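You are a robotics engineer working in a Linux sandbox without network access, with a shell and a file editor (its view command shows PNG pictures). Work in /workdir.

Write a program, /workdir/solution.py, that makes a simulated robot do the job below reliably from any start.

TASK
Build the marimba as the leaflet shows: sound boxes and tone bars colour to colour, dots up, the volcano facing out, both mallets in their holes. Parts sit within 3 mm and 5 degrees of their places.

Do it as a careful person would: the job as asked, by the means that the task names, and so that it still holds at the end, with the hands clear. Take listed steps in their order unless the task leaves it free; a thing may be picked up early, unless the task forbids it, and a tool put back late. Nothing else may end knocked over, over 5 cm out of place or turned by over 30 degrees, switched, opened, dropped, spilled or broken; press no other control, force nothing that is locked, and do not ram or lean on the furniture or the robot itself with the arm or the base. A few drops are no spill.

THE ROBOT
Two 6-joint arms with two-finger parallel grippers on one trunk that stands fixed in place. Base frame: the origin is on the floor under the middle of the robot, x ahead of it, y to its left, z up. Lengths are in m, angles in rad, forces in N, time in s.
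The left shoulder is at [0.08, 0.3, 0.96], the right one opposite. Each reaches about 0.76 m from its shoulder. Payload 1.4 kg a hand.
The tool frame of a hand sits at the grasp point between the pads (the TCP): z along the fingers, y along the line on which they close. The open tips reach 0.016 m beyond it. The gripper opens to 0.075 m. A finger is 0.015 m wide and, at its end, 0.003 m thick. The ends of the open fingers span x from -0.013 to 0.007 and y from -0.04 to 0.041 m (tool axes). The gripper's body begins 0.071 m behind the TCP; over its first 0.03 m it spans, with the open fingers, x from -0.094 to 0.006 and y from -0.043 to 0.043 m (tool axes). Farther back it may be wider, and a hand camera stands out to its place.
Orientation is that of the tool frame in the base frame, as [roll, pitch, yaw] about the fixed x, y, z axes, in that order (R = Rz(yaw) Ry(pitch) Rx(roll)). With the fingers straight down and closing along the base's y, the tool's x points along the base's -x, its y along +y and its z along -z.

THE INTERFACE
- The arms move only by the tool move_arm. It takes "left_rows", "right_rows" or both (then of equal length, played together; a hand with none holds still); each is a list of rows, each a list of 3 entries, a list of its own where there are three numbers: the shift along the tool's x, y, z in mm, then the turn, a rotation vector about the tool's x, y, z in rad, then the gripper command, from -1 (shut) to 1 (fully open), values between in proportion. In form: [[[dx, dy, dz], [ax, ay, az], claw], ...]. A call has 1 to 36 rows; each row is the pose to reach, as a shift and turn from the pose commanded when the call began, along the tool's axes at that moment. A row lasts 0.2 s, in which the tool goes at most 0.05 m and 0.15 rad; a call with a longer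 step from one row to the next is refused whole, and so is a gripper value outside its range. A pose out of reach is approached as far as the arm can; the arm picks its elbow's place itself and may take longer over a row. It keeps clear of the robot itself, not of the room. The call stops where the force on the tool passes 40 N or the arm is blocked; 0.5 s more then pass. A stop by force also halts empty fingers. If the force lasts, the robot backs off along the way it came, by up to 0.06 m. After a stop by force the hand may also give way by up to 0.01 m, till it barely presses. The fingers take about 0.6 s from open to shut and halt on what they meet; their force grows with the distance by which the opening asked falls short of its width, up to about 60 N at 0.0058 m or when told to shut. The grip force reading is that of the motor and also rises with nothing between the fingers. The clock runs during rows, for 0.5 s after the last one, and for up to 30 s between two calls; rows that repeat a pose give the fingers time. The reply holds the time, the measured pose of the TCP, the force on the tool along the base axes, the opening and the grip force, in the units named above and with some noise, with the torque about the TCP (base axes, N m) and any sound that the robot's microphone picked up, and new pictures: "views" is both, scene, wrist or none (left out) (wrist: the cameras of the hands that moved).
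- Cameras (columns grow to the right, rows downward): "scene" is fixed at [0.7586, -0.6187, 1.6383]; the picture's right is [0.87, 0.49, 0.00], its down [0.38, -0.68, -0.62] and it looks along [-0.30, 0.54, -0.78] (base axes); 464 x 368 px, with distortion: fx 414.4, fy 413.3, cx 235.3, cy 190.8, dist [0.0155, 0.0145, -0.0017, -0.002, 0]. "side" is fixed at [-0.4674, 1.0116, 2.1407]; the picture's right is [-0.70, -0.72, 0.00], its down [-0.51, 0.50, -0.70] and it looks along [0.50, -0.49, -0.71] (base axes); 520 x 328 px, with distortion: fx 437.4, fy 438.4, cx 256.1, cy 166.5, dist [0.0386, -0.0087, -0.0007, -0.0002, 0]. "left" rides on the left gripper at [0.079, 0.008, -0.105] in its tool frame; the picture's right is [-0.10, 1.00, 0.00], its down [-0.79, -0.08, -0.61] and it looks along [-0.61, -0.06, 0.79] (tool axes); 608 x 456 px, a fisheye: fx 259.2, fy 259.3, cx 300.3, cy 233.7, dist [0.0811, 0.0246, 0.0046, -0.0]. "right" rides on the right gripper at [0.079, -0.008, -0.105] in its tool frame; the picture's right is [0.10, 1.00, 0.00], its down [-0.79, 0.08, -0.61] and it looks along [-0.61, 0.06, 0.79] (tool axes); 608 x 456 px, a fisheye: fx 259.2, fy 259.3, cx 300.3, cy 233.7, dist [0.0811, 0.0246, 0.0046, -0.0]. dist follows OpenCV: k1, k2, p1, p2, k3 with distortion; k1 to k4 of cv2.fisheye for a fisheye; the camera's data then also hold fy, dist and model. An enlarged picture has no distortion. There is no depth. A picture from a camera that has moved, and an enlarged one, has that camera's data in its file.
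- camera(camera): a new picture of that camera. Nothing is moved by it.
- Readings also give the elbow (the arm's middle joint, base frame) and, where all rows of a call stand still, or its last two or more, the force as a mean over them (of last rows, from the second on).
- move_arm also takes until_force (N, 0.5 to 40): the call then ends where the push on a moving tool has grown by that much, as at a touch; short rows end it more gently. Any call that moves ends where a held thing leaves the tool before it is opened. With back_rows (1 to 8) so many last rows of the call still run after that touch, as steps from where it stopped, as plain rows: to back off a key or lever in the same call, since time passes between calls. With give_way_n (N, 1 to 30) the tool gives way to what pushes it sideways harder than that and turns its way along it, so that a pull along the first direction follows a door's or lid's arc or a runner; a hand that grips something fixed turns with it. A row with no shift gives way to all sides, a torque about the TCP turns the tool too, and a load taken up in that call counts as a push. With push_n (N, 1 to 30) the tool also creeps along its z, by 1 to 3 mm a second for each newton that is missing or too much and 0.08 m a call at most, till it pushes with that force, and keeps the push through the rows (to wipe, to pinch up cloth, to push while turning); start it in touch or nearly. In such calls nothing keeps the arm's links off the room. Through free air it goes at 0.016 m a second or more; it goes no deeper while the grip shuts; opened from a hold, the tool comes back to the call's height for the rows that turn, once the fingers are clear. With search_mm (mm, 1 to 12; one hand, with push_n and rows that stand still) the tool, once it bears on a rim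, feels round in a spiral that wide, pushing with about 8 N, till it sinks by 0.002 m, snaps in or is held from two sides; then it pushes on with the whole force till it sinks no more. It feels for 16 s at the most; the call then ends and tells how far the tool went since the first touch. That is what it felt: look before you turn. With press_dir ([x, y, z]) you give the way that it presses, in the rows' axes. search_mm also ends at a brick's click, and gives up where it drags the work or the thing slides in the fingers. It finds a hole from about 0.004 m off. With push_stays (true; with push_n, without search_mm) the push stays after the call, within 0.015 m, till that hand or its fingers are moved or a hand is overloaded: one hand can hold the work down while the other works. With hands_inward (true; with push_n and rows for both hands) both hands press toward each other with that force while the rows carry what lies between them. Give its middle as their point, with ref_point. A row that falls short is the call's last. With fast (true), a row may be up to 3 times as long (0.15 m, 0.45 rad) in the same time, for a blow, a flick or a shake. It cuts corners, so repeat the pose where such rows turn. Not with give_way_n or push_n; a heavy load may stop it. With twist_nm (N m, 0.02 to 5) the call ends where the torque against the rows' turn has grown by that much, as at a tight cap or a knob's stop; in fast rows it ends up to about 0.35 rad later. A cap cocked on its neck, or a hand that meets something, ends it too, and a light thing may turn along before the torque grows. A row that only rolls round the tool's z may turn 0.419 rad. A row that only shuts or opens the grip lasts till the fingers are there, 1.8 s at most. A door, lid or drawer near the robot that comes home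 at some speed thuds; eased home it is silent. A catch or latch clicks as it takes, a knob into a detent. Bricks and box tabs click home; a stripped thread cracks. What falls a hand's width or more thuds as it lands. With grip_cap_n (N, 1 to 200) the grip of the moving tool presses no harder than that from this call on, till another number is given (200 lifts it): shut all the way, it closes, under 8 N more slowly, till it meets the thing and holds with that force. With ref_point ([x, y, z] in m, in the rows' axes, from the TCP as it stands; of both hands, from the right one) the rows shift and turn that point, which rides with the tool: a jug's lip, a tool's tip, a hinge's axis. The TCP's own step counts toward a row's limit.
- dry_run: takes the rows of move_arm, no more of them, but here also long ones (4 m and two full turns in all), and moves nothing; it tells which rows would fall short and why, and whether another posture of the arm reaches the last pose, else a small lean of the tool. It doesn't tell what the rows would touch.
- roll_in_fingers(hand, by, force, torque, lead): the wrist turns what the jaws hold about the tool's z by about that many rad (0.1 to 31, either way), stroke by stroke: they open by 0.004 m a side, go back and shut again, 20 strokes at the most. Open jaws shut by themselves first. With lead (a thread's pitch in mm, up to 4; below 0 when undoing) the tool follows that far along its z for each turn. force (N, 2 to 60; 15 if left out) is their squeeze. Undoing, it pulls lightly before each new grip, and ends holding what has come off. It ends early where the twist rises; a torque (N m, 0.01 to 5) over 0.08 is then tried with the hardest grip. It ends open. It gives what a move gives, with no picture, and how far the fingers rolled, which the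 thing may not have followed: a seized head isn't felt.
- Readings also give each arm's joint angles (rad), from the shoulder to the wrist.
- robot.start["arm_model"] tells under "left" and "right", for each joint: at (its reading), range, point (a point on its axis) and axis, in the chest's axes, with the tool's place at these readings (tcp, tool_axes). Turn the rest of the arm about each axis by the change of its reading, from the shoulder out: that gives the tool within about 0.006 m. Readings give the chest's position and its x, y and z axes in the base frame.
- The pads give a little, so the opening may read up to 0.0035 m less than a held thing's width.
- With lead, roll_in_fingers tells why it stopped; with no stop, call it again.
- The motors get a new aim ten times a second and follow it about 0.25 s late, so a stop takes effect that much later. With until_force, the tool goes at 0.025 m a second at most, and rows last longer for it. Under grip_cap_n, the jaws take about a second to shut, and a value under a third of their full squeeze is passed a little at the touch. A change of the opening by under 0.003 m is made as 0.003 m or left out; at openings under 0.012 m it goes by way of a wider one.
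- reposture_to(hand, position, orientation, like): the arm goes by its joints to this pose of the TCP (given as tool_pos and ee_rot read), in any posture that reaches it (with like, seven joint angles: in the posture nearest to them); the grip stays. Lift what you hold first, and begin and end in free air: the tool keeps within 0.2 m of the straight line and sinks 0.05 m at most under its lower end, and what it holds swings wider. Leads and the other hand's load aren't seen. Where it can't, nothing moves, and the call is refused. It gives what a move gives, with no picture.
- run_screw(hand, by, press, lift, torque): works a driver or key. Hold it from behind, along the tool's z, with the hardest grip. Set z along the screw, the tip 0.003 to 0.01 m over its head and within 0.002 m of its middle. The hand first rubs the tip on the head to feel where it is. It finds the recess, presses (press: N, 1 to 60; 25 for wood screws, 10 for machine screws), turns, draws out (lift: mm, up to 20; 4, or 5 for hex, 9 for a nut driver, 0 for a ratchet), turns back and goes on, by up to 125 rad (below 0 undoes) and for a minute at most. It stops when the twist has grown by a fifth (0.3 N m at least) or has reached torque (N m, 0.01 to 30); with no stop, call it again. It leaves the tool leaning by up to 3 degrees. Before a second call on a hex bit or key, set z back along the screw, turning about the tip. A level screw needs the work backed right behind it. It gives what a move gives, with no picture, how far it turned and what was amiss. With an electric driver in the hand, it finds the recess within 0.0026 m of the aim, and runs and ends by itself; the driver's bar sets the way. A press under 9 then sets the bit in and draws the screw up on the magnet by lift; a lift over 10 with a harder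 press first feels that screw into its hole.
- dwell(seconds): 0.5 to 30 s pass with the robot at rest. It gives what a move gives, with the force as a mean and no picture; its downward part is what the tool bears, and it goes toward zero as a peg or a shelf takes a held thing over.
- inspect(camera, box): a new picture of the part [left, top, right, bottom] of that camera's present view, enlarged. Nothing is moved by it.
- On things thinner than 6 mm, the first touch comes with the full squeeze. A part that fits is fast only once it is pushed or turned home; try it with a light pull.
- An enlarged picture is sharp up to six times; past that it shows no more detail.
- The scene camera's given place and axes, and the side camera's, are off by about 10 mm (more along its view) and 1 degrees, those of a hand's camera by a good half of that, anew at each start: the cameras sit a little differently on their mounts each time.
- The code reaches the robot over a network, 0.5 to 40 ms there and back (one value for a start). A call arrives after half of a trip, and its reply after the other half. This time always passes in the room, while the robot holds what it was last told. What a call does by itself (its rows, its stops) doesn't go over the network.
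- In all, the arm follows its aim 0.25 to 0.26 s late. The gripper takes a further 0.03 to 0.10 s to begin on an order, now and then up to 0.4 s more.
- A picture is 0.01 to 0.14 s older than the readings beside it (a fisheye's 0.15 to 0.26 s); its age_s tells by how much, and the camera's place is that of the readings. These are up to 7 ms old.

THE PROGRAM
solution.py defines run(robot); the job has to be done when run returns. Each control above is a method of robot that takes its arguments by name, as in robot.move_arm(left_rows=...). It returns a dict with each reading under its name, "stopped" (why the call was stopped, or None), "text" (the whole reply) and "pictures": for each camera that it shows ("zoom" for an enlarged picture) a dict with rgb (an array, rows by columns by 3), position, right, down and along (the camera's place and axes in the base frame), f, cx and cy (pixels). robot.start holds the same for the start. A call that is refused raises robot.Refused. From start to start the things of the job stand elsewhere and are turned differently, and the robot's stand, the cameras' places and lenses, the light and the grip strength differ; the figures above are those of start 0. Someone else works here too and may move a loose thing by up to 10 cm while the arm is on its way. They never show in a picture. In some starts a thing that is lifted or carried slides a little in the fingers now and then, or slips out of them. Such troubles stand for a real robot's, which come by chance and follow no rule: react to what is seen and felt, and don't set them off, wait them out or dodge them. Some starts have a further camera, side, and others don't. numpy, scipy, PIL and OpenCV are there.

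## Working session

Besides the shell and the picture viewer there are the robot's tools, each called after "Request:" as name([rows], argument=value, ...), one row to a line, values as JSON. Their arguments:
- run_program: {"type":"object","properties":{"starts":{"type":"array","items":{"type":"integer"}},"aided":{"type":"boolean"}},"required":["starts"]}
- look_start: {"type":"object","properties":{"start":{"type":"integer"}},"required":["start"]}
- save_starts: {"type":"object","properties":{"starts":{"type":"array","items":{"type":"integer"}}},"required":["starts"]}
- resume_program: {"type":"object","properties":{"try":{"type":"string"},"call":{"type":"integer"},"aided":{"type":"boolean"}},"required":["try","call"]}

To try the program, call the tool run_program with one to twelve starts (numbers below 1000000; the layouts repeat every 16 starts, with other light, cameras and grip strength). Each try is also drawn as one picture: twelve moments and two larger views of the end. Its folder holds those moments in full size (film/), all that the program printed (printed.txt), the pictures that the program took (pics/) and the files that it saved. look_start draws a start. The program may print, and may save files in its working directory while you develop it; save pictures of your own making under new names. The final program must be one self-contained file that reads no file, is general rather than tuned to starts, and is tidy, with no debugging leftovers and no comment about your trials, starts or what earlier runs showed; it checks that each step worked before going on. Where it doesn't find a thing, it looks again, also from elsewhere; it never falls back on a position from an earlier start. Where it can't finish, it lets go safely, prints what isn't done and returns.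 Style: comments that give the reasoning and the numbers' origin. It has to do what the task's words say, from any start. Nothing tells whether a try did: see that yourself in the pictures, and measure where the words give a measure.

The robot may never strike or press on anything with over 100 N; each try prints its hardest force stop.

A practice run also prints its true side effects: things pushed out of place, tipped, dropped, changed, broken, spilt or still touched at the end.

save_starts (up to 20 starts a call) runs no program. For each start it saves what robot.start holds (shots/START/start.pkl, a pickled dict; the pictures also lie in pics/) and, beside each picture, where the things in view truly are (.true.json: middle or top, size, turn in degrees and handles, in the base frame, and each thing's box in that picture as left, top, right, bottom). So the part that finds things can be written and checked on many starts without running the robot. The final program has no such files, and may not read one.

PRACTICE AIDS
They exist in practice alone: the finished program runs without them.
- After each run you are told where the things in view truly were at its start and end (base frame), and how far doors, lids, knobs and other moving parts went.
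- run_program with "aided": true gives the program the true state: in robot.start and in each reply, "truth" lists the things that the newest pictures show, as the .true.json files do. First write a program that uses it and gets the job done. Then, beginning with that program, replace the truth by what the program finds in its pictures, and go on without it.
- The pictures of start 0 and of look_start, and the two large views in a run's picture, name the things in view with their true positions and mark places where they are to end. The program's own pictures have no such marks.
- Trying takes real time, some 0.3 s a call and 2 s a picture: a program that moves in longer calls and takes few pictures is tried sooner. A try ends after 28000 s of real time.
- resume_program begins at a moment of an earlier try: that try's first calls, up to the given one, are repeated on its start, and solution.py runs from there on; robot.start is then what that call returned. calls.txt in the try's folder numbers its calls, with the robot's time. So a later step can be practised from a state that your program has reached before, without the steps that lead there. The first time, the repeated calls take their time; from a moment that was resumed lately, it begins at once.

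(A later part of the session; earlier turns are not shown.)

```bash
cd /workdir; sed -n 270,362p src/g_world.py
```

```text
            for view in voters:
                eye, freedom = view.T, Freedom([view], shift(frame.centre), 0.014, (0.03, 0.03, 0.045))
                fit_roughly([view], [frame], self.scene, [freedom], 1500, 10)
                fit([view], [frame], self.scene, [freedom])
                agreement, count = match([view], frame, self.scene)
                if agreement > GOOD_MATCH and count > 80:
                    votes[-1].append((agreement - GOOD_MATCH, eye @ inv(view.T) @ frame.T))
                view.T = eye
                self.put_arms(view)
        votes = max(votes, key=lambda votes: sum(weight for weight, _ in votes))
        if not votes:
            raise Setback("the frame isn't in sight")
        mean = sum(weight * T for weight, T in votes)
        frame.T = flat_poses(*mean[:2, 3:] / mean[3, 3], [heading(mean)])[0]

    def by_frame_seen(self, views):
        return sorted(views, key=lambda view: -(~Edges(view, [self["frame"]], self.scene).plain).sum())

    def register(self, views):
        """Correct a fixed camera's pose (given to about 10 mm and 1 degree) by the frame's edges."""
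        frame, freedom = self["frame"], Freedom(views, views[0].T, 0.012, 0.018)
        fit_roughly(views, [frame], self.scene, [freedom], 1500, 10)
        fit(views, [frame], self.scene, [freedom])
        if match(views, frame, self.scene)[0] < GOOD_MATCH + 0.05:
            return []
        self.mounts[views[0].camera] = views[0].T
        return views

    def calibrate(self, arm, views):
        """Learn an arm's errors from its pictures of the frame, those that show the most of it first."""
        frame, left = self["frame"], self.by_frame_seen(views)
        for view in left + left:
            if view in left:
                freedoms = [self.freedom_of(view)]
                if norm(freedoms[0].basis[3:]).max() > 0.012:
                    fit_roughly([view], [frame], self.scene, freedoms, 1500, 10)
                fit([view], [frame], self.scene, freedoms)
                covariance = fit_finely([view], [frame], self.scene, freedoms, (3, 2))
                agreement, count = match([view], frame, self.scene)
                if agreement > GOOD_MATCH and count > 40:
                    arm.learn(freedoms[0].moved, covariance)
                    left.remove(view)
        if len(left) > len(views) - 3:
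            raise Setback(f"the {arm.name} hand's camera can't be matched to the frame")
        for view in left:
            self.freedom_of(view)
        return views

    def find_fingers(self, arm, view):
        """The fingers in a hand camera's picture tell how that camera sits on the hand."""
        freedom = self.freedom_of(view, on_hand=True)
        covariance = fit([view], view.riders[:2], self.scene, [freedom])
        TRACE('fingers', view, freedom.basis @ freedom.moved, [match([view], finger, self.scene) for finger in view.riders[:2]])
        if min(match([view], finger, self.scene)[0] for finger in view.riders[:2]) > GOOD_MATCH:
            arm.learn(freedom.moved, covariance)

    def find_furniture(self, views):
        """The table begins where the grey share of a line across the room rises most above that of all nearer lines."""
        evidence, xs = Evidence(views, self.scene), np.arange(0.14, 0.45, 0.005)
        points = grid(xs, np.arange(-0.55, 0.55, 0.01), [TABLE_TOP])
        votes = [evidence.read(chart, points.T, PAINT["table"], rivals=[PAINT["unknown"]])[:2] for chart in evidence.charts]
        line, gain = (np.concatenate(column) for column in zip(*votes))
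        line = line * len(xs) // len(points)
        shares = 0.25 + np.bincount(line, gain >= 0, len(xs)) / np.maximum(np.bincount(line, None, len(xs)), 1)
        TRACE('edge', np.round(100 * shares[:44] - 25).astype(int).tolist())
        self["table"].T[0, 3] = xs[2 + np.argmax([shares[k:k + 4].min() / shares[:k - 1].max() for k in range(2, len(xs) - 4)])]
        facing_robot = np.arange(-135, -44, 7.5) * DEG
        for name, shape, step, poses in (
                ("leaflet", LEAFLET, 0.015, flat_poses(np.arange(0.5, 0.95, 0.03), np.arange(-0.6, 0.6, 0.03), facing_robot)),
                ("rack", RACK, 0.01, flat_poses(np.arange(0.17, 0.6, 0.015), np.arange(-0.3, 0.3, 0.03), facing_robot))):
            evidence, thing = Evidence(views, self.scene), Thing(name, shape, None)
            if choose(thing, flat_guesses(evidence, shape, poses, 3, step), views, evidence, self.scene, True)[0] > 0:
                self.things[name] = thing

    def find_parts(self, names, views, places, counts=(2, 4, 8, 16)):
        """Seek loose parts, with more guesses each round for those that are still missing."""
        before = {name: [self.things.pop(name).T] for name in names if name in self.things}
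        places = places[places[:, 0] > self["table"].T[0, 3] - 0.04]
        if "leaflet" in self.things:
            places = places[LEAFLET.depth_inside(carry(inv(self["leaflet"].T), places)) < -0.02]
        for count in counts:
            for name in [name for name in names if name not in self.things]:
                shape, paint = PARTS[name][0], PAINT[PARTS[name][1]]
                if count == 16 and name not in BOX_NAMES:       # it may lie on the paint that gives it away
                    paint = np.bincount(shape.skin_paints).argmax()
                if name == "panel" and name not in before:
                    self.find_stand(views, places, count)
                evidence, thing = Evidence(views, self.scene), Thing(name, shape, None)
                guesses = before.get(name, []) + self.usual_poses(name) + loose_guesses(evidence, shape, paint, places, count)
                guesses = [thing.T for thing.T in guesses if evidence.lead(thing, paint) > -0.3]
                gain, agreement = choose(thing, guesses, views, evidence, self.scene)
                TRACE('part', count, name, gain, agreement, thing, guesses and evidence.lead(thing, paint))
                if (gain > LEAST_GAIN and agreement > GOOD_MATCH - 0.02 * (min(count, 8) - 4)
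```

```bash
cd /workdir; cat src/k_task.py
```

```text
# ======================================================================================
# The job
# ======================================================================================

# The leaflet's steps after the frame. Within a step the order is free.
STEPS = [BOX_NAMES[:4], BOX_NAMES[4:], ["panel"], BAR_NAMES[:4], BAR_NAMES[4:], MALLET_NAMES]
HANDOVER_PRICE, EASY_TAKING, FAIR_TAKING, FAIR_PRICE, EASY_NUDGE = 1.5, 2.8, 4.5, 9, 12
# A build takes about 60 steps. Far beyond that, or after the same setback many times, it is given up.
MOST_STEPS, MOST_REPEATS = 220, 8

# How a part gets to its seat: the stop at which it is taken (None if it is in hand), and the handovers on the way.
Plan = collections.namedtuple("Plan", "cost start meetings")


def usable_grasps(world, thing):
    grasps = grasps_of(thing.shape)
    return Grasps(grasps.T, grasps.width, grasps.cost + world.shunning(thing, grasps.T))


def takings(world, arm, thing):
    return stops_to_take(world, arm, thing, usable_grasps(world, thing).leaning(leans_at(thing.shape, thing.T)), HOME)


def joined(stops):
    return Grasps(*(np.concatenate([getattr(stop.grasp, column) for stop in stops]) for column in ("T", "width", "cost", "number")))


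def plan_for(world, thing):
    """The cheapest way to the seat: in one grasp, or from hand to hand once or twice. None if there is none."""
    holder, grasps = world.holder(thing), usable_grasps(world, thing)
    takes = {} if holder else {arm: takings(world, arm, thing) for arm in world.arms.values()}
    if not holder and not any(takes.values()):
        return None
    puts = {arm: stops_to_put(world, arm, thing, grasps, HOME) for arm in world.arms.values()}
    plans = [Plan(np.inf, None, [])]
    if holder:
        held = present_grasp(holder)
        stop = stops_to_put(world, holder, thing, held, HOME).best()
        plans += [Plan(stop.cost + world.shunning(thing, held.T)[0], None, [])] if stop else []
    for arm, take_at in takes.items():
        both, i, j = np.intersect1d(take_at.grasps.number, puts[arm].grasps.number, return_indices=True)
        for k in assorted(grasps.T[both], take_at.cost[i] + puts[arm].cost[j] - grasps.cost[both], 20):
            if take_at[i[k]] and puts[arm][j[k]]:
                plans.append(Plan(take_at[i[k]].cost + puts[arm][j[k]].cost - grasps.cost[both[k]], take_at[i[k]], []))
    best = min(plans, key=lambda plan: plan.cost)
    if best.cost < HANDOVER_PRICE + 1:
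        return best
    firsts = ([(holder, None, held, 0)] if holder else
              [(arm, stop, stop.grasp, stop.cost) for arm, stops in takes.items() for stop in stops.some(12)])
    lasts = {arm: stops.some(24) for arm, stops in puts.items()}
    middles, chains = grasps[assorted(grasps.T, grasps.cost, 90)], []
    onward = {arm: np.array([crowding(stop.grasp, middles) + stop.cost for stop in stops]) for arm, stops in lasts.items()}
    for arm, start, grasp, cost in firsts:
        stops = lasts[world.other(arm)]
        for stop, price in zip(stops, crowding(grasp, joined(stops)) if stops else ()):
            chains.append((cost + HANDOVER_PRICE + price + stop.cost, arm, start, [grasp, stop.grasp]))
        if lasts[arm]:
            prices = cost + 2 * HANDOVER_PRICE + crowding(grasp, middles) + middles.cost + onward[arm]
            chains += [(prices[last, k], arm, start, [grasp, middles[[k]], lasts[arm][last].grasp])
                       for last, k in zip(*np.nonzero(prices <= np.sort(prices, None)[:60].max()))]
    known = {}
    for cost, arm, start, chain_ in sorted(chains, key=lambda entry: entry[0]):
        if cost + 0.6 >= best.cost or len(known) > (25 if np.isfinite(best.cost) else 150):
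            break
        meetings = []
        for giver, given, taken in zip((arm, world.other(arm)), chain_, chain_[1:]):
            key = giver.name, given.number[0], taken.number[0], given is not chain_[0]
            if all(meetings) and key not in known:
                known[key] = meeting(world, giver, thing, given, taken)
            meetings.append(known.get(key))
        if all(meetings) and cost + sum(each.cost for each in meetings) < best.cost:
            best = Plan(cost + sum(each.cost for each in meetings), start, meetings)
    return best if np.isfinite(best.cost) else None


def best_taking(world, thing):
    stops = [takings(world, arm, thing).best() for arm in world.arms.values()]
    return min(filter(None, stops), key=lambda stop: stop.cost, default=None)


def taking_price(world, thing):
    stop = best_taking(world, thing)
    return stop.cost if stop else np.inf


def seating_price(world, thing):
    stops = [stops_to_put(world, arm, thing, grasps_of(thing.shape), HOME).best() for arm in world.arms.values()]
    return min((stop.cost for stop in stops if stop), default=np.inf)


def do_best(options, dearest=np.inf):
    """Carry out the cheapest of some (price, action) if it is cheap enough; gives whether it was."""
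    price, action = min(options, key=lambda option: option[0])
    TRACE('options', [round(option[0], 1) for option in options])
    if price < dearest:
        action()
    return price < dearest


class Job:
    def __init__(self, robot):
        self.world, self.first_poses, self.effort = World(robot), {}, 1

    def due(self):
        """The parts that are still to be fitted in the earliest step that has any."""
        return next(filter(None, ([name for name in step if name not in self.world.seated] for step in STEPS)), [])

    def strayed(self, thing, poses):
        """How far furniture is from where it was first seen, as a share of the 5 cm or 30 degrees allowed."""
        first = self.first_poses.setdefault(thing.name, thing.T)
        turn = (poses @ inv(first))[..., :2, 0]
        return np.maximum(norm(spot(poses, thing.shape.middle) - spot(first, thing.shape.middle)) / 0.05,
                          np.abs(np.arctan2(turn[..., 1], turn[..., 0])) / (30 * DEG))

    def nudging(self, thing, aim, rounds, loads=None):
        """The price of nudging a thing, and a function that makes the first stroke."""
        price, plan = Nudges(self.world, thing, loads or dict.fromkeys(self.world.arms.values())).first(aim, rounds * self.effort)
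        return price, lambda: nudge(self.world, thing, plan)

    def set_aside(self, thing):
        stop = best_taking(self.world, thing)
        if stop:
            TRACE('do', 'aside', thing, stop)
            take(self.world, thing, stop)
            lay_down(self.world, stop.arm)
        return bool(stop)

    # ---- ways to help a part that can't be fitted as matters stand

    def freeing(self, thing, lead=None):
        """What to nudge so that a part becomes clearly easier to take, and the aim of that.
        It is the part itself, or the stand that it is in, unless something in the way is named."""
        world, limit = self.world, taking_price(self.world, thing) - 1.5
        if lead:
            prices, lure = hindrance_prices(world, lead, thing), out_of_line(lead, thing) if lead.shape is FRAME else no_lure
        else:
            lead = world["stand"] if "stand" in world.things and thing in world.group(world["stand"]) else thing
            prices, lure = grasp_prices(world, lead, thing.shape, thing.T[None], TAKING_SLACKS), ways_to_the_open(world, lead)

        def rough(poses):
            found = prices(poses)
            return np.where(found < limit, found, np.inf)

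        def exact():
            price = taking_price(world, thing)
            return price if price < limit else np.inf

        def toll(poses):
            """Furniture that is moved far has to be moved back."""
            return 0 if lead is thing else np.clip(2 * self.strayed(lead, poses) - 1.4, 0, None) ** 0.5 * 2

        return lead, Aim(lambda poses: rough(poses) + toll(poses), lambda: exact() + toll(lead.T), lure)

    def bring_seat_near(self, thing):
        world, frame, place = self.world, self.world["frame"], SEATS[thing.name][:3, 3]
        limit = seating_price(world, thing) - 1.5
        if limit < 2:
            return False
        prices = grasp_prices(world, frame, thing.shape, frame.T @ berth_of(thing.name).poses[[0, 1, -2, -1]], LEAVING_SLACKS)
        return do_best([self.nudging(frame, Aim(prices, lambda: seating_price(world, thing),
                                                lambda poses: shoulder_distance(spot(poses, place))), 3)])

    def clear_round(self, thing):
        """Take away a part that lies on it or hinders the grasp."""
        world = self.world
        near = [other for other in world.scene if other.name in PARTS and other is not thing and other.name not in world.seated
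                and other.shape is not MALLET and distance(other, thing, 0.07) < 0.07]
        now, *freed = [grasp_prices(world, thing, thing.shape, thing.T[None], TAKING_SLACKS, without)(thing.T[None])[0]
                       for without in [[]] + [[other] for other in near]]
        on_top = [other.centre[2] > thing.centre[2] + 5 * MM and distance(other, thing, 4 * MM) < 4 * MM and lain_down(other) is None
                  for other in near]
        return any((freed[k] < min(now - 1, 3) or on_top[k]) and self.set_aside(near[k]) for k in np.argsort(freed))

    def pushing_away(self, name, thing, surcharge):
        """The option of sliding the rack or the frame away from a part."""
        lead = self.world.things.get(name)
        if not lead or thing in self.world.group(lead) or distance(thing, lead, 0.2) > (0.19 if name == "frame" else 0.06):
            return []
        price, action = self.nudging(*self.freeing(thing, lead), 5 if name == "frame" else 3)
        return [(price + surcharge, action)]

    def raking(self, lead, aim):
        """The options of fetching a mallet as a rake. It is held by its head and bent toward the camera by
        about 40 degrees: so its stick can go steeply down behind the frame while the hand lies far over."""
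        world, options = self.world, []
        mallets = [world[name] for name in MALLET_NAMES if name in world.things and name not in [*self.due(), *world.seated]]
        for arm, mallet in itertools.product(world.arms.values(), mallets):
            grasps = usable_grasps(world, mallet)
            x, _, z = inv(grasps.T)[:, :3, 3].T
            stop = stops_to_take(world, arm, mallet, grasps[np.hypot(x - 0.12, z - 0.15) < 0.025], HOME).best()
            if stop and shoulder_distance(mallet.centre) > norm(mallet.centre[:2] - (0.06, -0.3 * arm.side)) - MM:
                price = self.nudging(lead, aim, 5, {arm: (MALLET, inv(stop.grasp.T[0]))})[0]
                options.append((price + stop.cost + 6, functools.partial(take, world, mallet, stop)))
        return options

    def make_way(self, things):
        """Do one thing toward one of some parts, if anything can be done. Plain remedies are taken at once;
        awkward ones are weighed against each other, and each that has been tried in vain gets dearer."""
        if any(self.bring_seat_near(thing) or self.clear_round(thing) for thing in things):
            return True
        aims = {}
        for thing in things:
            aims[thing] = self.freeing(thing)
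            if do_best([self.nudging(*aims[thing], 4)], EASY_NUDGE):
                return True
        return any(do_best([self.nudging(*aims[thing], 12)] + self.raking(*aims[thing])
                           + self.pushing_away("rack", thing, 1.5) + self.pushing_away("frame", thing, 8)) for thing in things)

    # ---- the course of the work

    def go_on_with(self, arm, due):
        """The next move for a hand that holds something: a part that is due, a rake, or one that was in the way."""
        world, thing = self.world, arm.held
        plan = thing.name in due and plan_for(world, thing)
        if thing.shape is MALLET and thing.name not in due and any(
                taking_price(world, world[name]) > EASY_TAKING and do_best([self.nudging(*self.freeing(world[name]), 5, {arm: arm.load})])
                for name in due):
            return
        TRACE('do', 'held', arm.held, plan)
        if not plan:
            lay_down(world, arm)
        elif plan.meetings:
            hand_over(world, plan.meetings[0])
        else:
            put(world, arm)

    def put_back(self, name):
        """Nudge the rack or the stand back if it has strayed."""
        thing = self.world.things.get(name)
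        if not thing or self.strayed(thing, thing.T) < 0.8:
            return False
        aim = Aim(lambda poses: np.where(self.strayed(thing, poses) < 0.6, 2 * self.strayed(thing, poses), np.inf), lambda: 0.0,
                  lambda poses: 0.1 * self.strayed(thing, poses))
        return do_best([self.nudging(thing, aim, 6)])

    def step(self):
        """One move toward the goal, chosen afresh from how things stand. Gives False when nothing is left to do."""
        world, due = self.world, [name for name in self.due() if name in self.world.things]
        for arm in world.arms.values():
            if arm.held:
                self.go_on_with(arm, due)
                return True
        if any(world.seated >= set(served) and self.put_back(name) for name, served in (("rack", BOX_NAMES), ("stand", ["panel"]))):
            return True
        plans = {}
        for name in due:
            plans[name] = plan_for(world, world[name])
            if plans[name] and (plans[name].cost < FAIR_PRICE or plans[name].start.cost < FAIR_TAKING):
                break
        else:
            if self.make_way([world[name] for name in due]):
                return True
        if not any(plans.values()):
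            if due and not any(self.set_aside(world[name]) for name in due):
                # It is looked at again, and the search for nudges goes deeper.
                self.effort = min(self.effort + 1, 4)
                world.suspects.add(due[0])
                raise Setback(f"the {due[0]} can't be reached")
            return bool(due)
        name = min(filter(plans.get, plans), key=lambda name: plans[name].cost)
        TRACE('do', 'take', world[name], plans[name])
        self.effort = 1
        take(world, world[name], plans[name].start)
        return True

    def recover(self):
        """After a setback: remember what failed, and settle what the hands still hold.
        A part that has failed three times as it lies in the hand is laid down, to be taken anew."""
        world, attempt = self.world, self.world.attempt
        world.failures += [attempt] if attempt else []
        world.attempt = None
        for arm in world.arms.values():
            if arm.held:
                arm.mishaps += bool(attempt) and attempt[0] is arm.held
                arm.grip(0)
                if arm.width < EMPTY_JAWS:
                    world.lose(arm)
            if arm.held and arm.held.name in world.suspects:
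                world.has_slid(arm)
            world.back_out(arm)
        for arm in world.arms.values():
            if arm.held and arm.mishaps >= 3:
                lay_down(world, arm)

    def work(self):
        """Step after step, each from what is known by then. Looking round waits while a part is on its way
        to its seat, unless the frame is in doubt; a part that was sought in vain waits till it is needed.
        It is done when a last look finds every part in its seat."""
        world, setbacks, upset = self.world, collections.Counter(), False
        for _ in range(MOST_STEPS):
            try:
                TRACE('step', self)
                if upset:
                    self.recover()
                upset, world.attempt = False, None
                due, unseen = set(self.due()), PARTS.keys() - world.things.keys()
                busy = any(arm.held and arm.held.name in due for arm in world.arms.values())
                doubts = [name for name in world.suspects if not world.holder(world.things.get(name, self))]
                if "frame" not in world.things:
                    world.take_stock(world.survey())
                elif "frame" in doubts or doubts and not busy:
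                    world.review()
                elif not busy and (unseen - world.missed or due and due <= unseen):
                    world.review(everywhere=True)
                elif not self.step() and world.all_home():
                    return
            except Setback as setback:
                print(f"Setback: {setback}.")
                TRACE('setback', setback)
                setbacks[str(setback)] += 1
                upset = True
                if setbacks[str(setback)] == MOST_REPEATS:
                    return

    def wind_up(self):
        """Empty the hands, take them clear and tell what is left."""
        for _ in range(4):
            try:
                self.recover()
                for arm in sorted(self.world.arms.values(), key=lambda arm: not arm.held):
                    if arm.held:
                        lay_down(self.world, arm)
                    self.world.park(arm)
                break
            except Setback as setback:
                print(f"Setback: {setback}.")
        left = [name for name in SEATS if name not in self.world.seated]
        print("Not fitted: " + ", ".join(left) + "." if left else "The marimba is built.")


def run(robot):
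    job = Job(robot)
    job.work()
    job.wind_up()
```

```bash
cd /workdir; for d in runs/022_* runs/021_*; do echo $d $(grep -m1 " edge" $d/log.txt | cut -c1-260); done; cat dev/d2.py; cat dev/dbg.py
```

```text
runs/022_start66 [48 t72 r143] edge [3, 2, 2, 2, 5, 7, 8, 7, 8, 11, 28, 43, 51, 48, 42, 36, 43, 46, 44, 41, 19, 16, 18, 19, 20, 22, 23, 25, 26, 26, 27, 29, 30, 30, 33, 38, 54, 66, 72, 84, 89, 92, 92, 91]
runs/022_start68 [52 t72 r150] edge [3, 5, 6, 8, 7, 9, 13, 12, 11, 9, 9, 10, 8, 8, 8, 7, 6, 6, 6, 5, 5, 6, 5, 5, 5, 5, 5, 7, 9, 17, 21, 34, 41, 46, 48, 49, 51, 49, 45, 42, 36, 30, 27, 23]
runs/022_start71 [50 t72 r131] edge [43, 35, 58, 47, 43, 41, 40, 39, 37, 35, 34, 33, 32, 30, 30, 29, 32, 29, 28, 27, 26, 26, 27, 33, 36, 44, 60, 58, 55, 52, 51, 49, 46, 42, 43, 49, 52, 54, 56, 58, 64, 70, 63, 55]
runs/022_start72 [54 t76 r160] edge [3, 3, 3, 6, 8, 9, 9, 8, 11, 12, 25, 52, 58, 52, 41, 42, 50, 57, 57, 50, 20, 19, 19, 19, 19, 21, 22, 24, 25, 29, 30, 32, 30, 22, 19, 20, 22, 23, 34, 38, 43, 57, 59, 55]
runs/022_start74 [52 t73 r131] edge [2, 4, 6, 6, 7, 7, 7, 8, 8, 8, 9, 8, 8, 9, 9, 9, 9, 9, 13, 34, 49, 58, 58, 57, 56, 54, 49, 44, 39, 30, 18, 18, 18, 17, 20, 31, 35, 35, 37, 38, 38, 36, 31, 27]
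runs/022_start75 [50 t73 r149] edge [3, 7, 7, 6, 6, 6, 5, 6, 6, 5, 6, 4, 5, 4, 3, 4, 4, 8, 8, 8, 7, 7, 7, 7, 6, 6, 7, 31, 62, 67, 67, 68, 67, 60, 59, 57, 55, 46, 25, 25, 25, 23, 22, 22]
runs/022_start76 [52 t74 r130] edge [11, 5, 7, 7, 7, 7, 6, 6, 5, 7, 6, 6, 6, 5, 4, 6, 16, 18, 59, 66, 63, 60, 54, 49, 43, 38, 36, 35, 37, 35, 35, 34, 33, 35, 36, 36, 35, 37, 38, 35, 28, 16, 16, 17]
runs/022_start78 [54 t76 r141] edge [11, 16, 13, 11, 10, 12, 15, 21, 24, 38, 43, 59, 58, 47, 49, 56, 53, 52, 50, 35, 33, 34, 34, 35, 35, 35, 36, 37, 37, 38, 34, 27, 24, 25, 26, 28, 31, 38, 55, 58, 60, 59, 59, 60]
runs/021_start48 [50 t73 r131] edge [0, 1, 2, 3, 6, 6, 5, 5, 5, 7, 6, 7, 6, 5, 5, 5, 5, 4, 5, 4, 4, 4, 4, 4, 4, 4, 4, 4, 5, 19, 49, 85, 86, 86, 84, 81, 79, 75, 70, 68, 54, 36, 34, 32]
runs/021_start49 [50 t71 r143] edge [1, 2, 6, 7, 8, 12, 16, 24, 30, 35, 37, 36, 35, 46, 49, 50, 49, 48, 47, 44, 35, 29, 26, 25, 22, 21, 19, 19, 20, 28, 28, 26, 25, 24, 25, 28, 39, 49, 59, 68, 69, 73, 73, 71]
runs/021_start51 [52 t75 r133] edge [3, 3, 5, 7, 8, 8, 8, 7, 8, 7, 12, 9, 9, 8, 8, 8, 8, 8, 10, 24, 48, 48, 52, 50, 46, 38, 32, 27, 27, 27, 23, 22, 30, 37, 39, 40, 40, 40, 40, 40, 39, 35, 29, 24]
runs/021_start53 [57 t76 r155] edge [1, 1, 1, 0, 1, 4, 5, 4, 9, 10, 8, 8, 36, 47, 45, 38, 30, 41, 42, 44, 44, 27, 14, 12, 12, 15, 19, 21, 21, 23, 27, 29, 30, 30, 29, 23, 20, 28, 30, 31, 53, 57, 59, 63]
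runs/021_start54 [52 t73 r118] edge [3, 2, 7, 7, 7, 9, 12, 12, 11, 10, 10, 10, 10, 10, 9, 9, 8, 8, 10, 11, 15, 43, 66, 69, 67, 66, 63, 60, 54, 52, 53, 29, 23, 21, 21, 23, 27, 27, 28, 30, 38, 36, 28, 21]
runs/021_start57 [50 t72 r123] edge [1, 2, 2, 2, 6, 8, 8, 8, 7, 6, 6, 5, 6, 6, 6, 5, 8, 8, 8, 9, 28, 38, 45, 43, 45, 48, 42, 38, 29, 27, 13, 10, 12, 15, 20, 26, 34, 35, 36, 35, 28, 27, 27, 25]
runs/021_start61 [50 t73 r112] edge [6, 4, 6, 8, 9, 8, 8, 7, 7, 7, 6, 6, 5, 4, 4, 4, 5, 5, 5, 5, 5, 4, 4, 5, 5, 5, 4, 4, 4, 4, 4, 4, 4, 5, 4, 4, 4, 9, 42, 74, 88, 86, 85, 84]
runs/021_start63 [52 t76 r148] edge [3, 2, 2, 2, 3, 5, 9, 8, 7, 7, 6, 16, 24, 23, 21, 22, 21, 26, 30, 37, 24, 22, 22, 22, 23, 24, 21, 18, 18, 16, 17, 19, 21, 21, 26, 28, 30, 34, 33, 50, 51, 53, 60, 59]
from lib import *
import lib
def world_from(s,pics=True):
    st,rec=survey(s)
    class Rb: start=st
    w=World(Rb);return w,[w.put_arms(View(r['pic'],r['cam'],r['arms'])) for r in rec if pics]
def report(w,s):
    t=truth(s);f=t['marimba frame'];F=pose(rz(f['yaw']*DEG),(*f['centre'][:2],.74))@shift((-.011,.002,0));G=F@inv(w['frame'].T);bad=[]
    for n,th in w.things.items():
        b=t.get(n.replace(' bar',' dotted tone bar').replace(' box',' sound box'))
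        if b:
            T=G@th.T;e=norm(T[:3,3]-b['centre'])*1000;tl=np.degrees(np.arccos(np.clip(T[2,2],-1,1)))
            if e>5 or abs(tl-b['tilt'])>3.5: bad.append(f'{n} {e:.1f} tilt {tl:.0f}/{b["tilt"]}')
    d=gap(F,w['frame'].T)
    return f"gauge {d[0]*1000:.0f}mm {d[1]/DEG:.1f}deg edge {w['table'].T[0,3]-w['frame'].T[0,3]:.3f} missing {[n for n in list(PARTS)+['rack','leaflet','stand'] if n not in w.things]} {bad}"
def dump(w,s,views): pickle.dump(({n:t.T for n,t in w.things.items()},{n:(a.errors,a.doubt) for n,a in w.arms.items()},w.gains,{v.f*1e6+v.raw[::50,::50].sum():v.T for v in views}),open(f'/workdir/data/w{s}.pkl','wb'))
SH=dict(frame=FRAME,rack=RACK,table=TABLE,leaflet=LEAFLET,stand=STAND,trunk=TRUNK,**{n:p[0] for n,p in PARTS.items()})
def restore(s,pics=True):
    T,E,G,V=pickle.load(open(f'/workdir/data/w{s}.pkl','rb'));w,views=world_from(s,pics);w.gains=G;keep=[]
    for n,a in w.arms.items(): a.errors,a.doubt=E[n]
    w.things={n:Thing(n,SH[n],t) for n,t in T.items()}
    for v in views:
        k=v.f*1e6+v.raw[::50,::50].sum()
        if k in V:
            w.put_arms(v);X=V[k]@inv(v.T);v.T=V[k];v.balance(G[v.camera]);keep.append(v)
            for r in v.riders: r.T=X@r.T
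    return w,keep
def crops(w,views,names,n=4,size=300,grow=.03):
    rows=[]
    for name in names:
        t=w[name] if isinstance(name,str) else name;sc=[x for x in w.scene if x is not t]+[t];best=sorted(views,key=lambda v:-len(Edges(v,[t],sc,spacing=12)))[:n];row=[]
        for v in best:
            c,z=v.project(t.centre);h=(t.shape.radius+grow)*v.f/z;k=size/2/h;im=overlay(v,[t],sc,scale=k,spacing=6/k)
            row.append(cv2.getRectSubPix(im,(size,size),tuple(map(float,c*k))))
        rows.append(np.hstack(row))
    return np.vstack(rows)
if __name__=='__main__':
    for s in map(int,sys.argv[1:]):
        t0=time.time()
        def tr(kind,*A):
            if kind!="part": kind=="votes" and print(kind,A);return
            c,n,g,a,t,l=A
            if len(sys.argv)<3 or (a<.6 or g<.8 or (l or 0)<0) and c>2: print(f'   {c} {n} {g:.2f} {a:.2f} {l or 0:.2f}',t.centre.round(3) if t.T is not None else '',f'{time.time()-t0:.0f}')
        lib.TRACE=tr
        w,v=world_from(s)
        try: v=w.take_stock(v)
        except Setback as e: print(s,e);continue
        print(s,len(v),f'{time.time()-t0:.0f}s',report(w,s),flush=True);dump(w,s,v)
import pickle,time,os,sys,traceback,resource
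np.set_printoptions(precision=1,suppress=True,linewidth=200)
class Spy:
    def __init__(s,robot,n=0): s.r=robot;s.start=robot.start;s.Refused=robot.Refused;s.n=n;s.t=0;s.t0=time.time();s.inside=0
    def __getattr__(s,n):
        if n.startswith('__'): raise AttributeError(n)
        def call(**kw):
            t=time.time()
            try: r=getattr(s.r,n)(**kw)
            finally: s.n+=1;s.inside+=time.time()-t
            s.t=r.get('t',s.t)
            snd=[l for l in r.get('text','').splitlines() if 'sound' in l.lower() or 'heard' in l.lower()]
            if snd and 'none' not in snd[0].lower(): say('SOUND',snd[0][:100])
            return r
        return call
class Capped(Exception): pass
CAP=[75,16];SPY=None;MOVES=[];STATE={};BRIEF=[]
def say(*a):
    with open('log.txt','a') as f: f.write(f'[{SPY.n} t{SPY.t:.0f} r{time.time()-SPY.t0:.0f}] '+' '.join(map(str,a))+'\n')
def _overlay(view,sought,scene):
    im=view.raw[:,:,::-1].copy();e=Edges(view,sought,scene,spacing=4,most=900)
    if len(e):
        for u,s,p in zip(e.pixels,e.agreement(),e.plain): im[int(round(u[1])),int(round(u[0]))]=(0,255,0) if s>.5 else (255,128,0) if p else (255,0,255)
    return im
def short(n): return n.replace(' box','B').replace(' bar','b').replace(' mallet','M')
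def TRACE(kind,*A):
    if kind=='look':
        arm,views,sought,scores,eye,own,wanted=A;w=STATE['job'].world
        say('look',arm.name[0],len(views),'eye',(eye.basis@eye.moved)*1000,'; '.join(f'{short(t.name)} {s:.2f}/{c:.0f}'+(f' {norm((own[t].basis@own[t].moved)[:3])*1000:.1f}' if t in own else '') for t,(s,c) in scores.items() if s<.5 and c>25 or t in wanted or t.name=='frame'),'SUS '+str(w.suspects) if w.suspects else '')
        os.makedirs('looks',exist_ok=True);pickle.dump(({n:t.T for n,t in w.things.items()},[(v.camera,v.T,v.f,v.centre,[l.T for l in v.riders],[l.T for l in v.others],v.raw[::40,::40].sum()) for v in views],w.gains),open(f'looks/{SPY.n:04d}.pkl','wb'))
    elif kind=='step':
        checkpoint(A[0])
        if time.time()-SPY.t0>CAP[0]*60 or sum(b[0]=='!' for b in BRIEF)>=CAP[1]: raise Capped()
    elif kind=='options': say('options',str(A[0]).replace('np.float64',''))
    elif kind=='do':
        what,t,p=A;n=short(t.name)
        if what=='take': s=f'| {n} {p.start.arm.name[0].upper()}{p.cost:.1f}'+'h'*len(p.meetings)
        elif what=='held': s='lay' if not p else 'H' if p.meetings else f'p{p.cost:.1f}'
        elif what=='aside': s=f'| ASIDE {n}'
        elif what=='back': s='| BACK'
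        elif what=='rake':
            if BRIEF and BRIEF[-1].startswith(('| '+n,'| ASIDE')): return
            s=f'| RAKE {n} {p.arm.name[0].upper()}{p.cost:.1f}'
        else: s=f'| {"drag" if p.press else "push"}{"*" if p.arm.held else ""} {n} {p.arm.name[0].upper()}({p.move[0]*1000:.0f},{p.move[1]*1000:.0f})'
        BRIEF.append(s);say('DO',s)
    elif kind=='setback': BRIEF.append(f'!{SPY.n}');say('SETBACK',A[0])
    elif kind=='reached':
        arm,thing,stop,miss=A;say('reached',thing.name,f'miss {miss*1000:.1f} room {stop.room*1000:.1f} open {stop.opening*1000:.0f}','off(tool)',(inv(tool_of(stop))@arm.tool)[:3,3]*1000,'q',np.round(arm.q,2).tolist())
    elif kind=='closed': say('closed',f'{A[0].width*1000:.1f}/{A[2]*1000:.1f}')
    elif kind=='lined': say('lined',f'miss {A[2]*1000:.1f} moved {A[3]*1000:.1f}')
    elif kind=='stroke': say('stroke short',A[2]*1000)
    elif kind=='lowered': say('lowered',A[2].mean(0)*1000,f'zmax {A[2][:,2].max()*1000:.1f}')
    elif kind=='put': say('put',A[0].name,(A[0].centre-spot(A[1],A[0].shape.middle))*1000,f'{np.degrees(np.arccos(min(A[0].T[2,2],1))):.1f}deg')
    elif kind=='nudged': say('nudged',A[0].name,'went',(A[0].centre-spot(A[1],A[0].shape.middle))*1000,f'{heading(A[0].T@inv(A[1]))/DEG:.0f}deg planned',(spot(A[2],A[0].shape.middle)-spot(A[1],A[0].shape.middle))*1000,f'{heading(A[2]@inv(A[1]))/DEG:.0f}deg')
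    elif kind=='doubt': say('doubt',A[0],f'{A[1]:.2f}/{A[2]:.0f} colour {A[3]:.2f}')
    elif kind=='part':
        if 'stocked' in STATE or A[0]>2: say('part',A[0],A[1],f'{A[2]:.2f} {A[3]:.2f}',A[4].centre*1000 if A[4].T is not None else '')
    elif kind=='fingers': pass
    else: say(kind,*A)
_send=Arm.send
def send(s,aims,opening=None,**o):
    m0,a0=s.motors.copy(),s.aim.copy()
    try: return _send(s,aims,opening,**o)
    finally: MOVES.append((SPY.n,s.side,m0,a0,np.array(aims),s.motors.copy(),bool(s.held),sys._getframe(1).f_code.co_name))
Arm.send=send
def shape_names(): return dict(frame=FRAME,rack=RACK,table=TABLE,leaflet=LEAFLET,stand=STAND,trunk=TRUNK,**{n:p[0] for n,p in PARTS.items()})
def checkpoint(job):
    w=job.world;os.makedirs('ck',exist_ok=True)
    if not os.path.exists('ck/start.pk'): pickle.dump(SPY.start,open('ck/start.pk','wb'))
    if 'frame' in w.things: STATE['stocked']=1
    d=dict(n=SPY.n,things={n:(t.T,t.doubt) for n,t in w.things.items()},arms={n:{k:(v.name if k=='held' and v else v) for k,v in a.__dict__.items() if k!='robot'} for n,a in w.arms.items()},
           rest={k:v for k,v in w.__dict__.items() if k not in('robot','arms','things','attempt','failures')},failures=[(t.name,T) for t,T in w.failures+[w.attempt]*bool(w.attempt and sys._getframe(2).f_locals.get('upset'))],job={k:v for k,v in job.__dict__.items() if k!='world'})
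    pickle.dump(d,open(f'ck/{SPY.n:04d}.pkl','wb'));pickle.dump(MOVES,open('moves.pkl','wb'))
def load_job(path,robot):
    d=pickle.load(open(path,'rb'));robot.n=d['n']
    robot.start=pickle.load(open(os.path.dirname(path)+'/start.pk','rb'))
    job=Job(robot);w=job.world;SH=shape_names();w.things={}
    for n,(T,doubt) in d['things'].items(): w.things[n]=Thing(n,SH[n],T);w.things[n].doubt=doubt
    w.__dict__.update(d['rest']);job.__dict__.update(d['job']);w.failures=[(w.things.get(n) or Thing(n,None,None),T) for n,T in d['failures']]
    for n,a in w.arms.items():
        a.__dict__.update(d['arms'][n]);a.held=w.things[a.held] if a.held else None
    return job
_print=print
def print(*a):
    if not str(a[0]).startswith('Setback'): _print(*a)
def run(robot):
    global SPY
    SPY=Spy(robot)
    if robot.start['t']>5:
        job=load_job(open('/workdir/resume.txt').read().strip(),SPY);STATE['stocked']=1
    else: job=Job(SPY)
    STATE['job']=job
    try:
        if 'experiment' in globals(): experiment(job)
        else: job.work();job.wind_up()
    except Capped: print('CAPPED, seated',len(job.world.seated))
    except Exception: say(traceback.format_exc());print(traceback.format_exc()[-900:])
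    checkpoint(job);say('END',' '.join(BRIEF))
    print(f'{SPY.n} calls, real {time.time()-SPY.t0:.0f}s, in robot {SPY.inside:.0f}s, cpu {time.process_time():.0f}s, {resource.getrusage(0).ru_maxrss//1024}MB')
```

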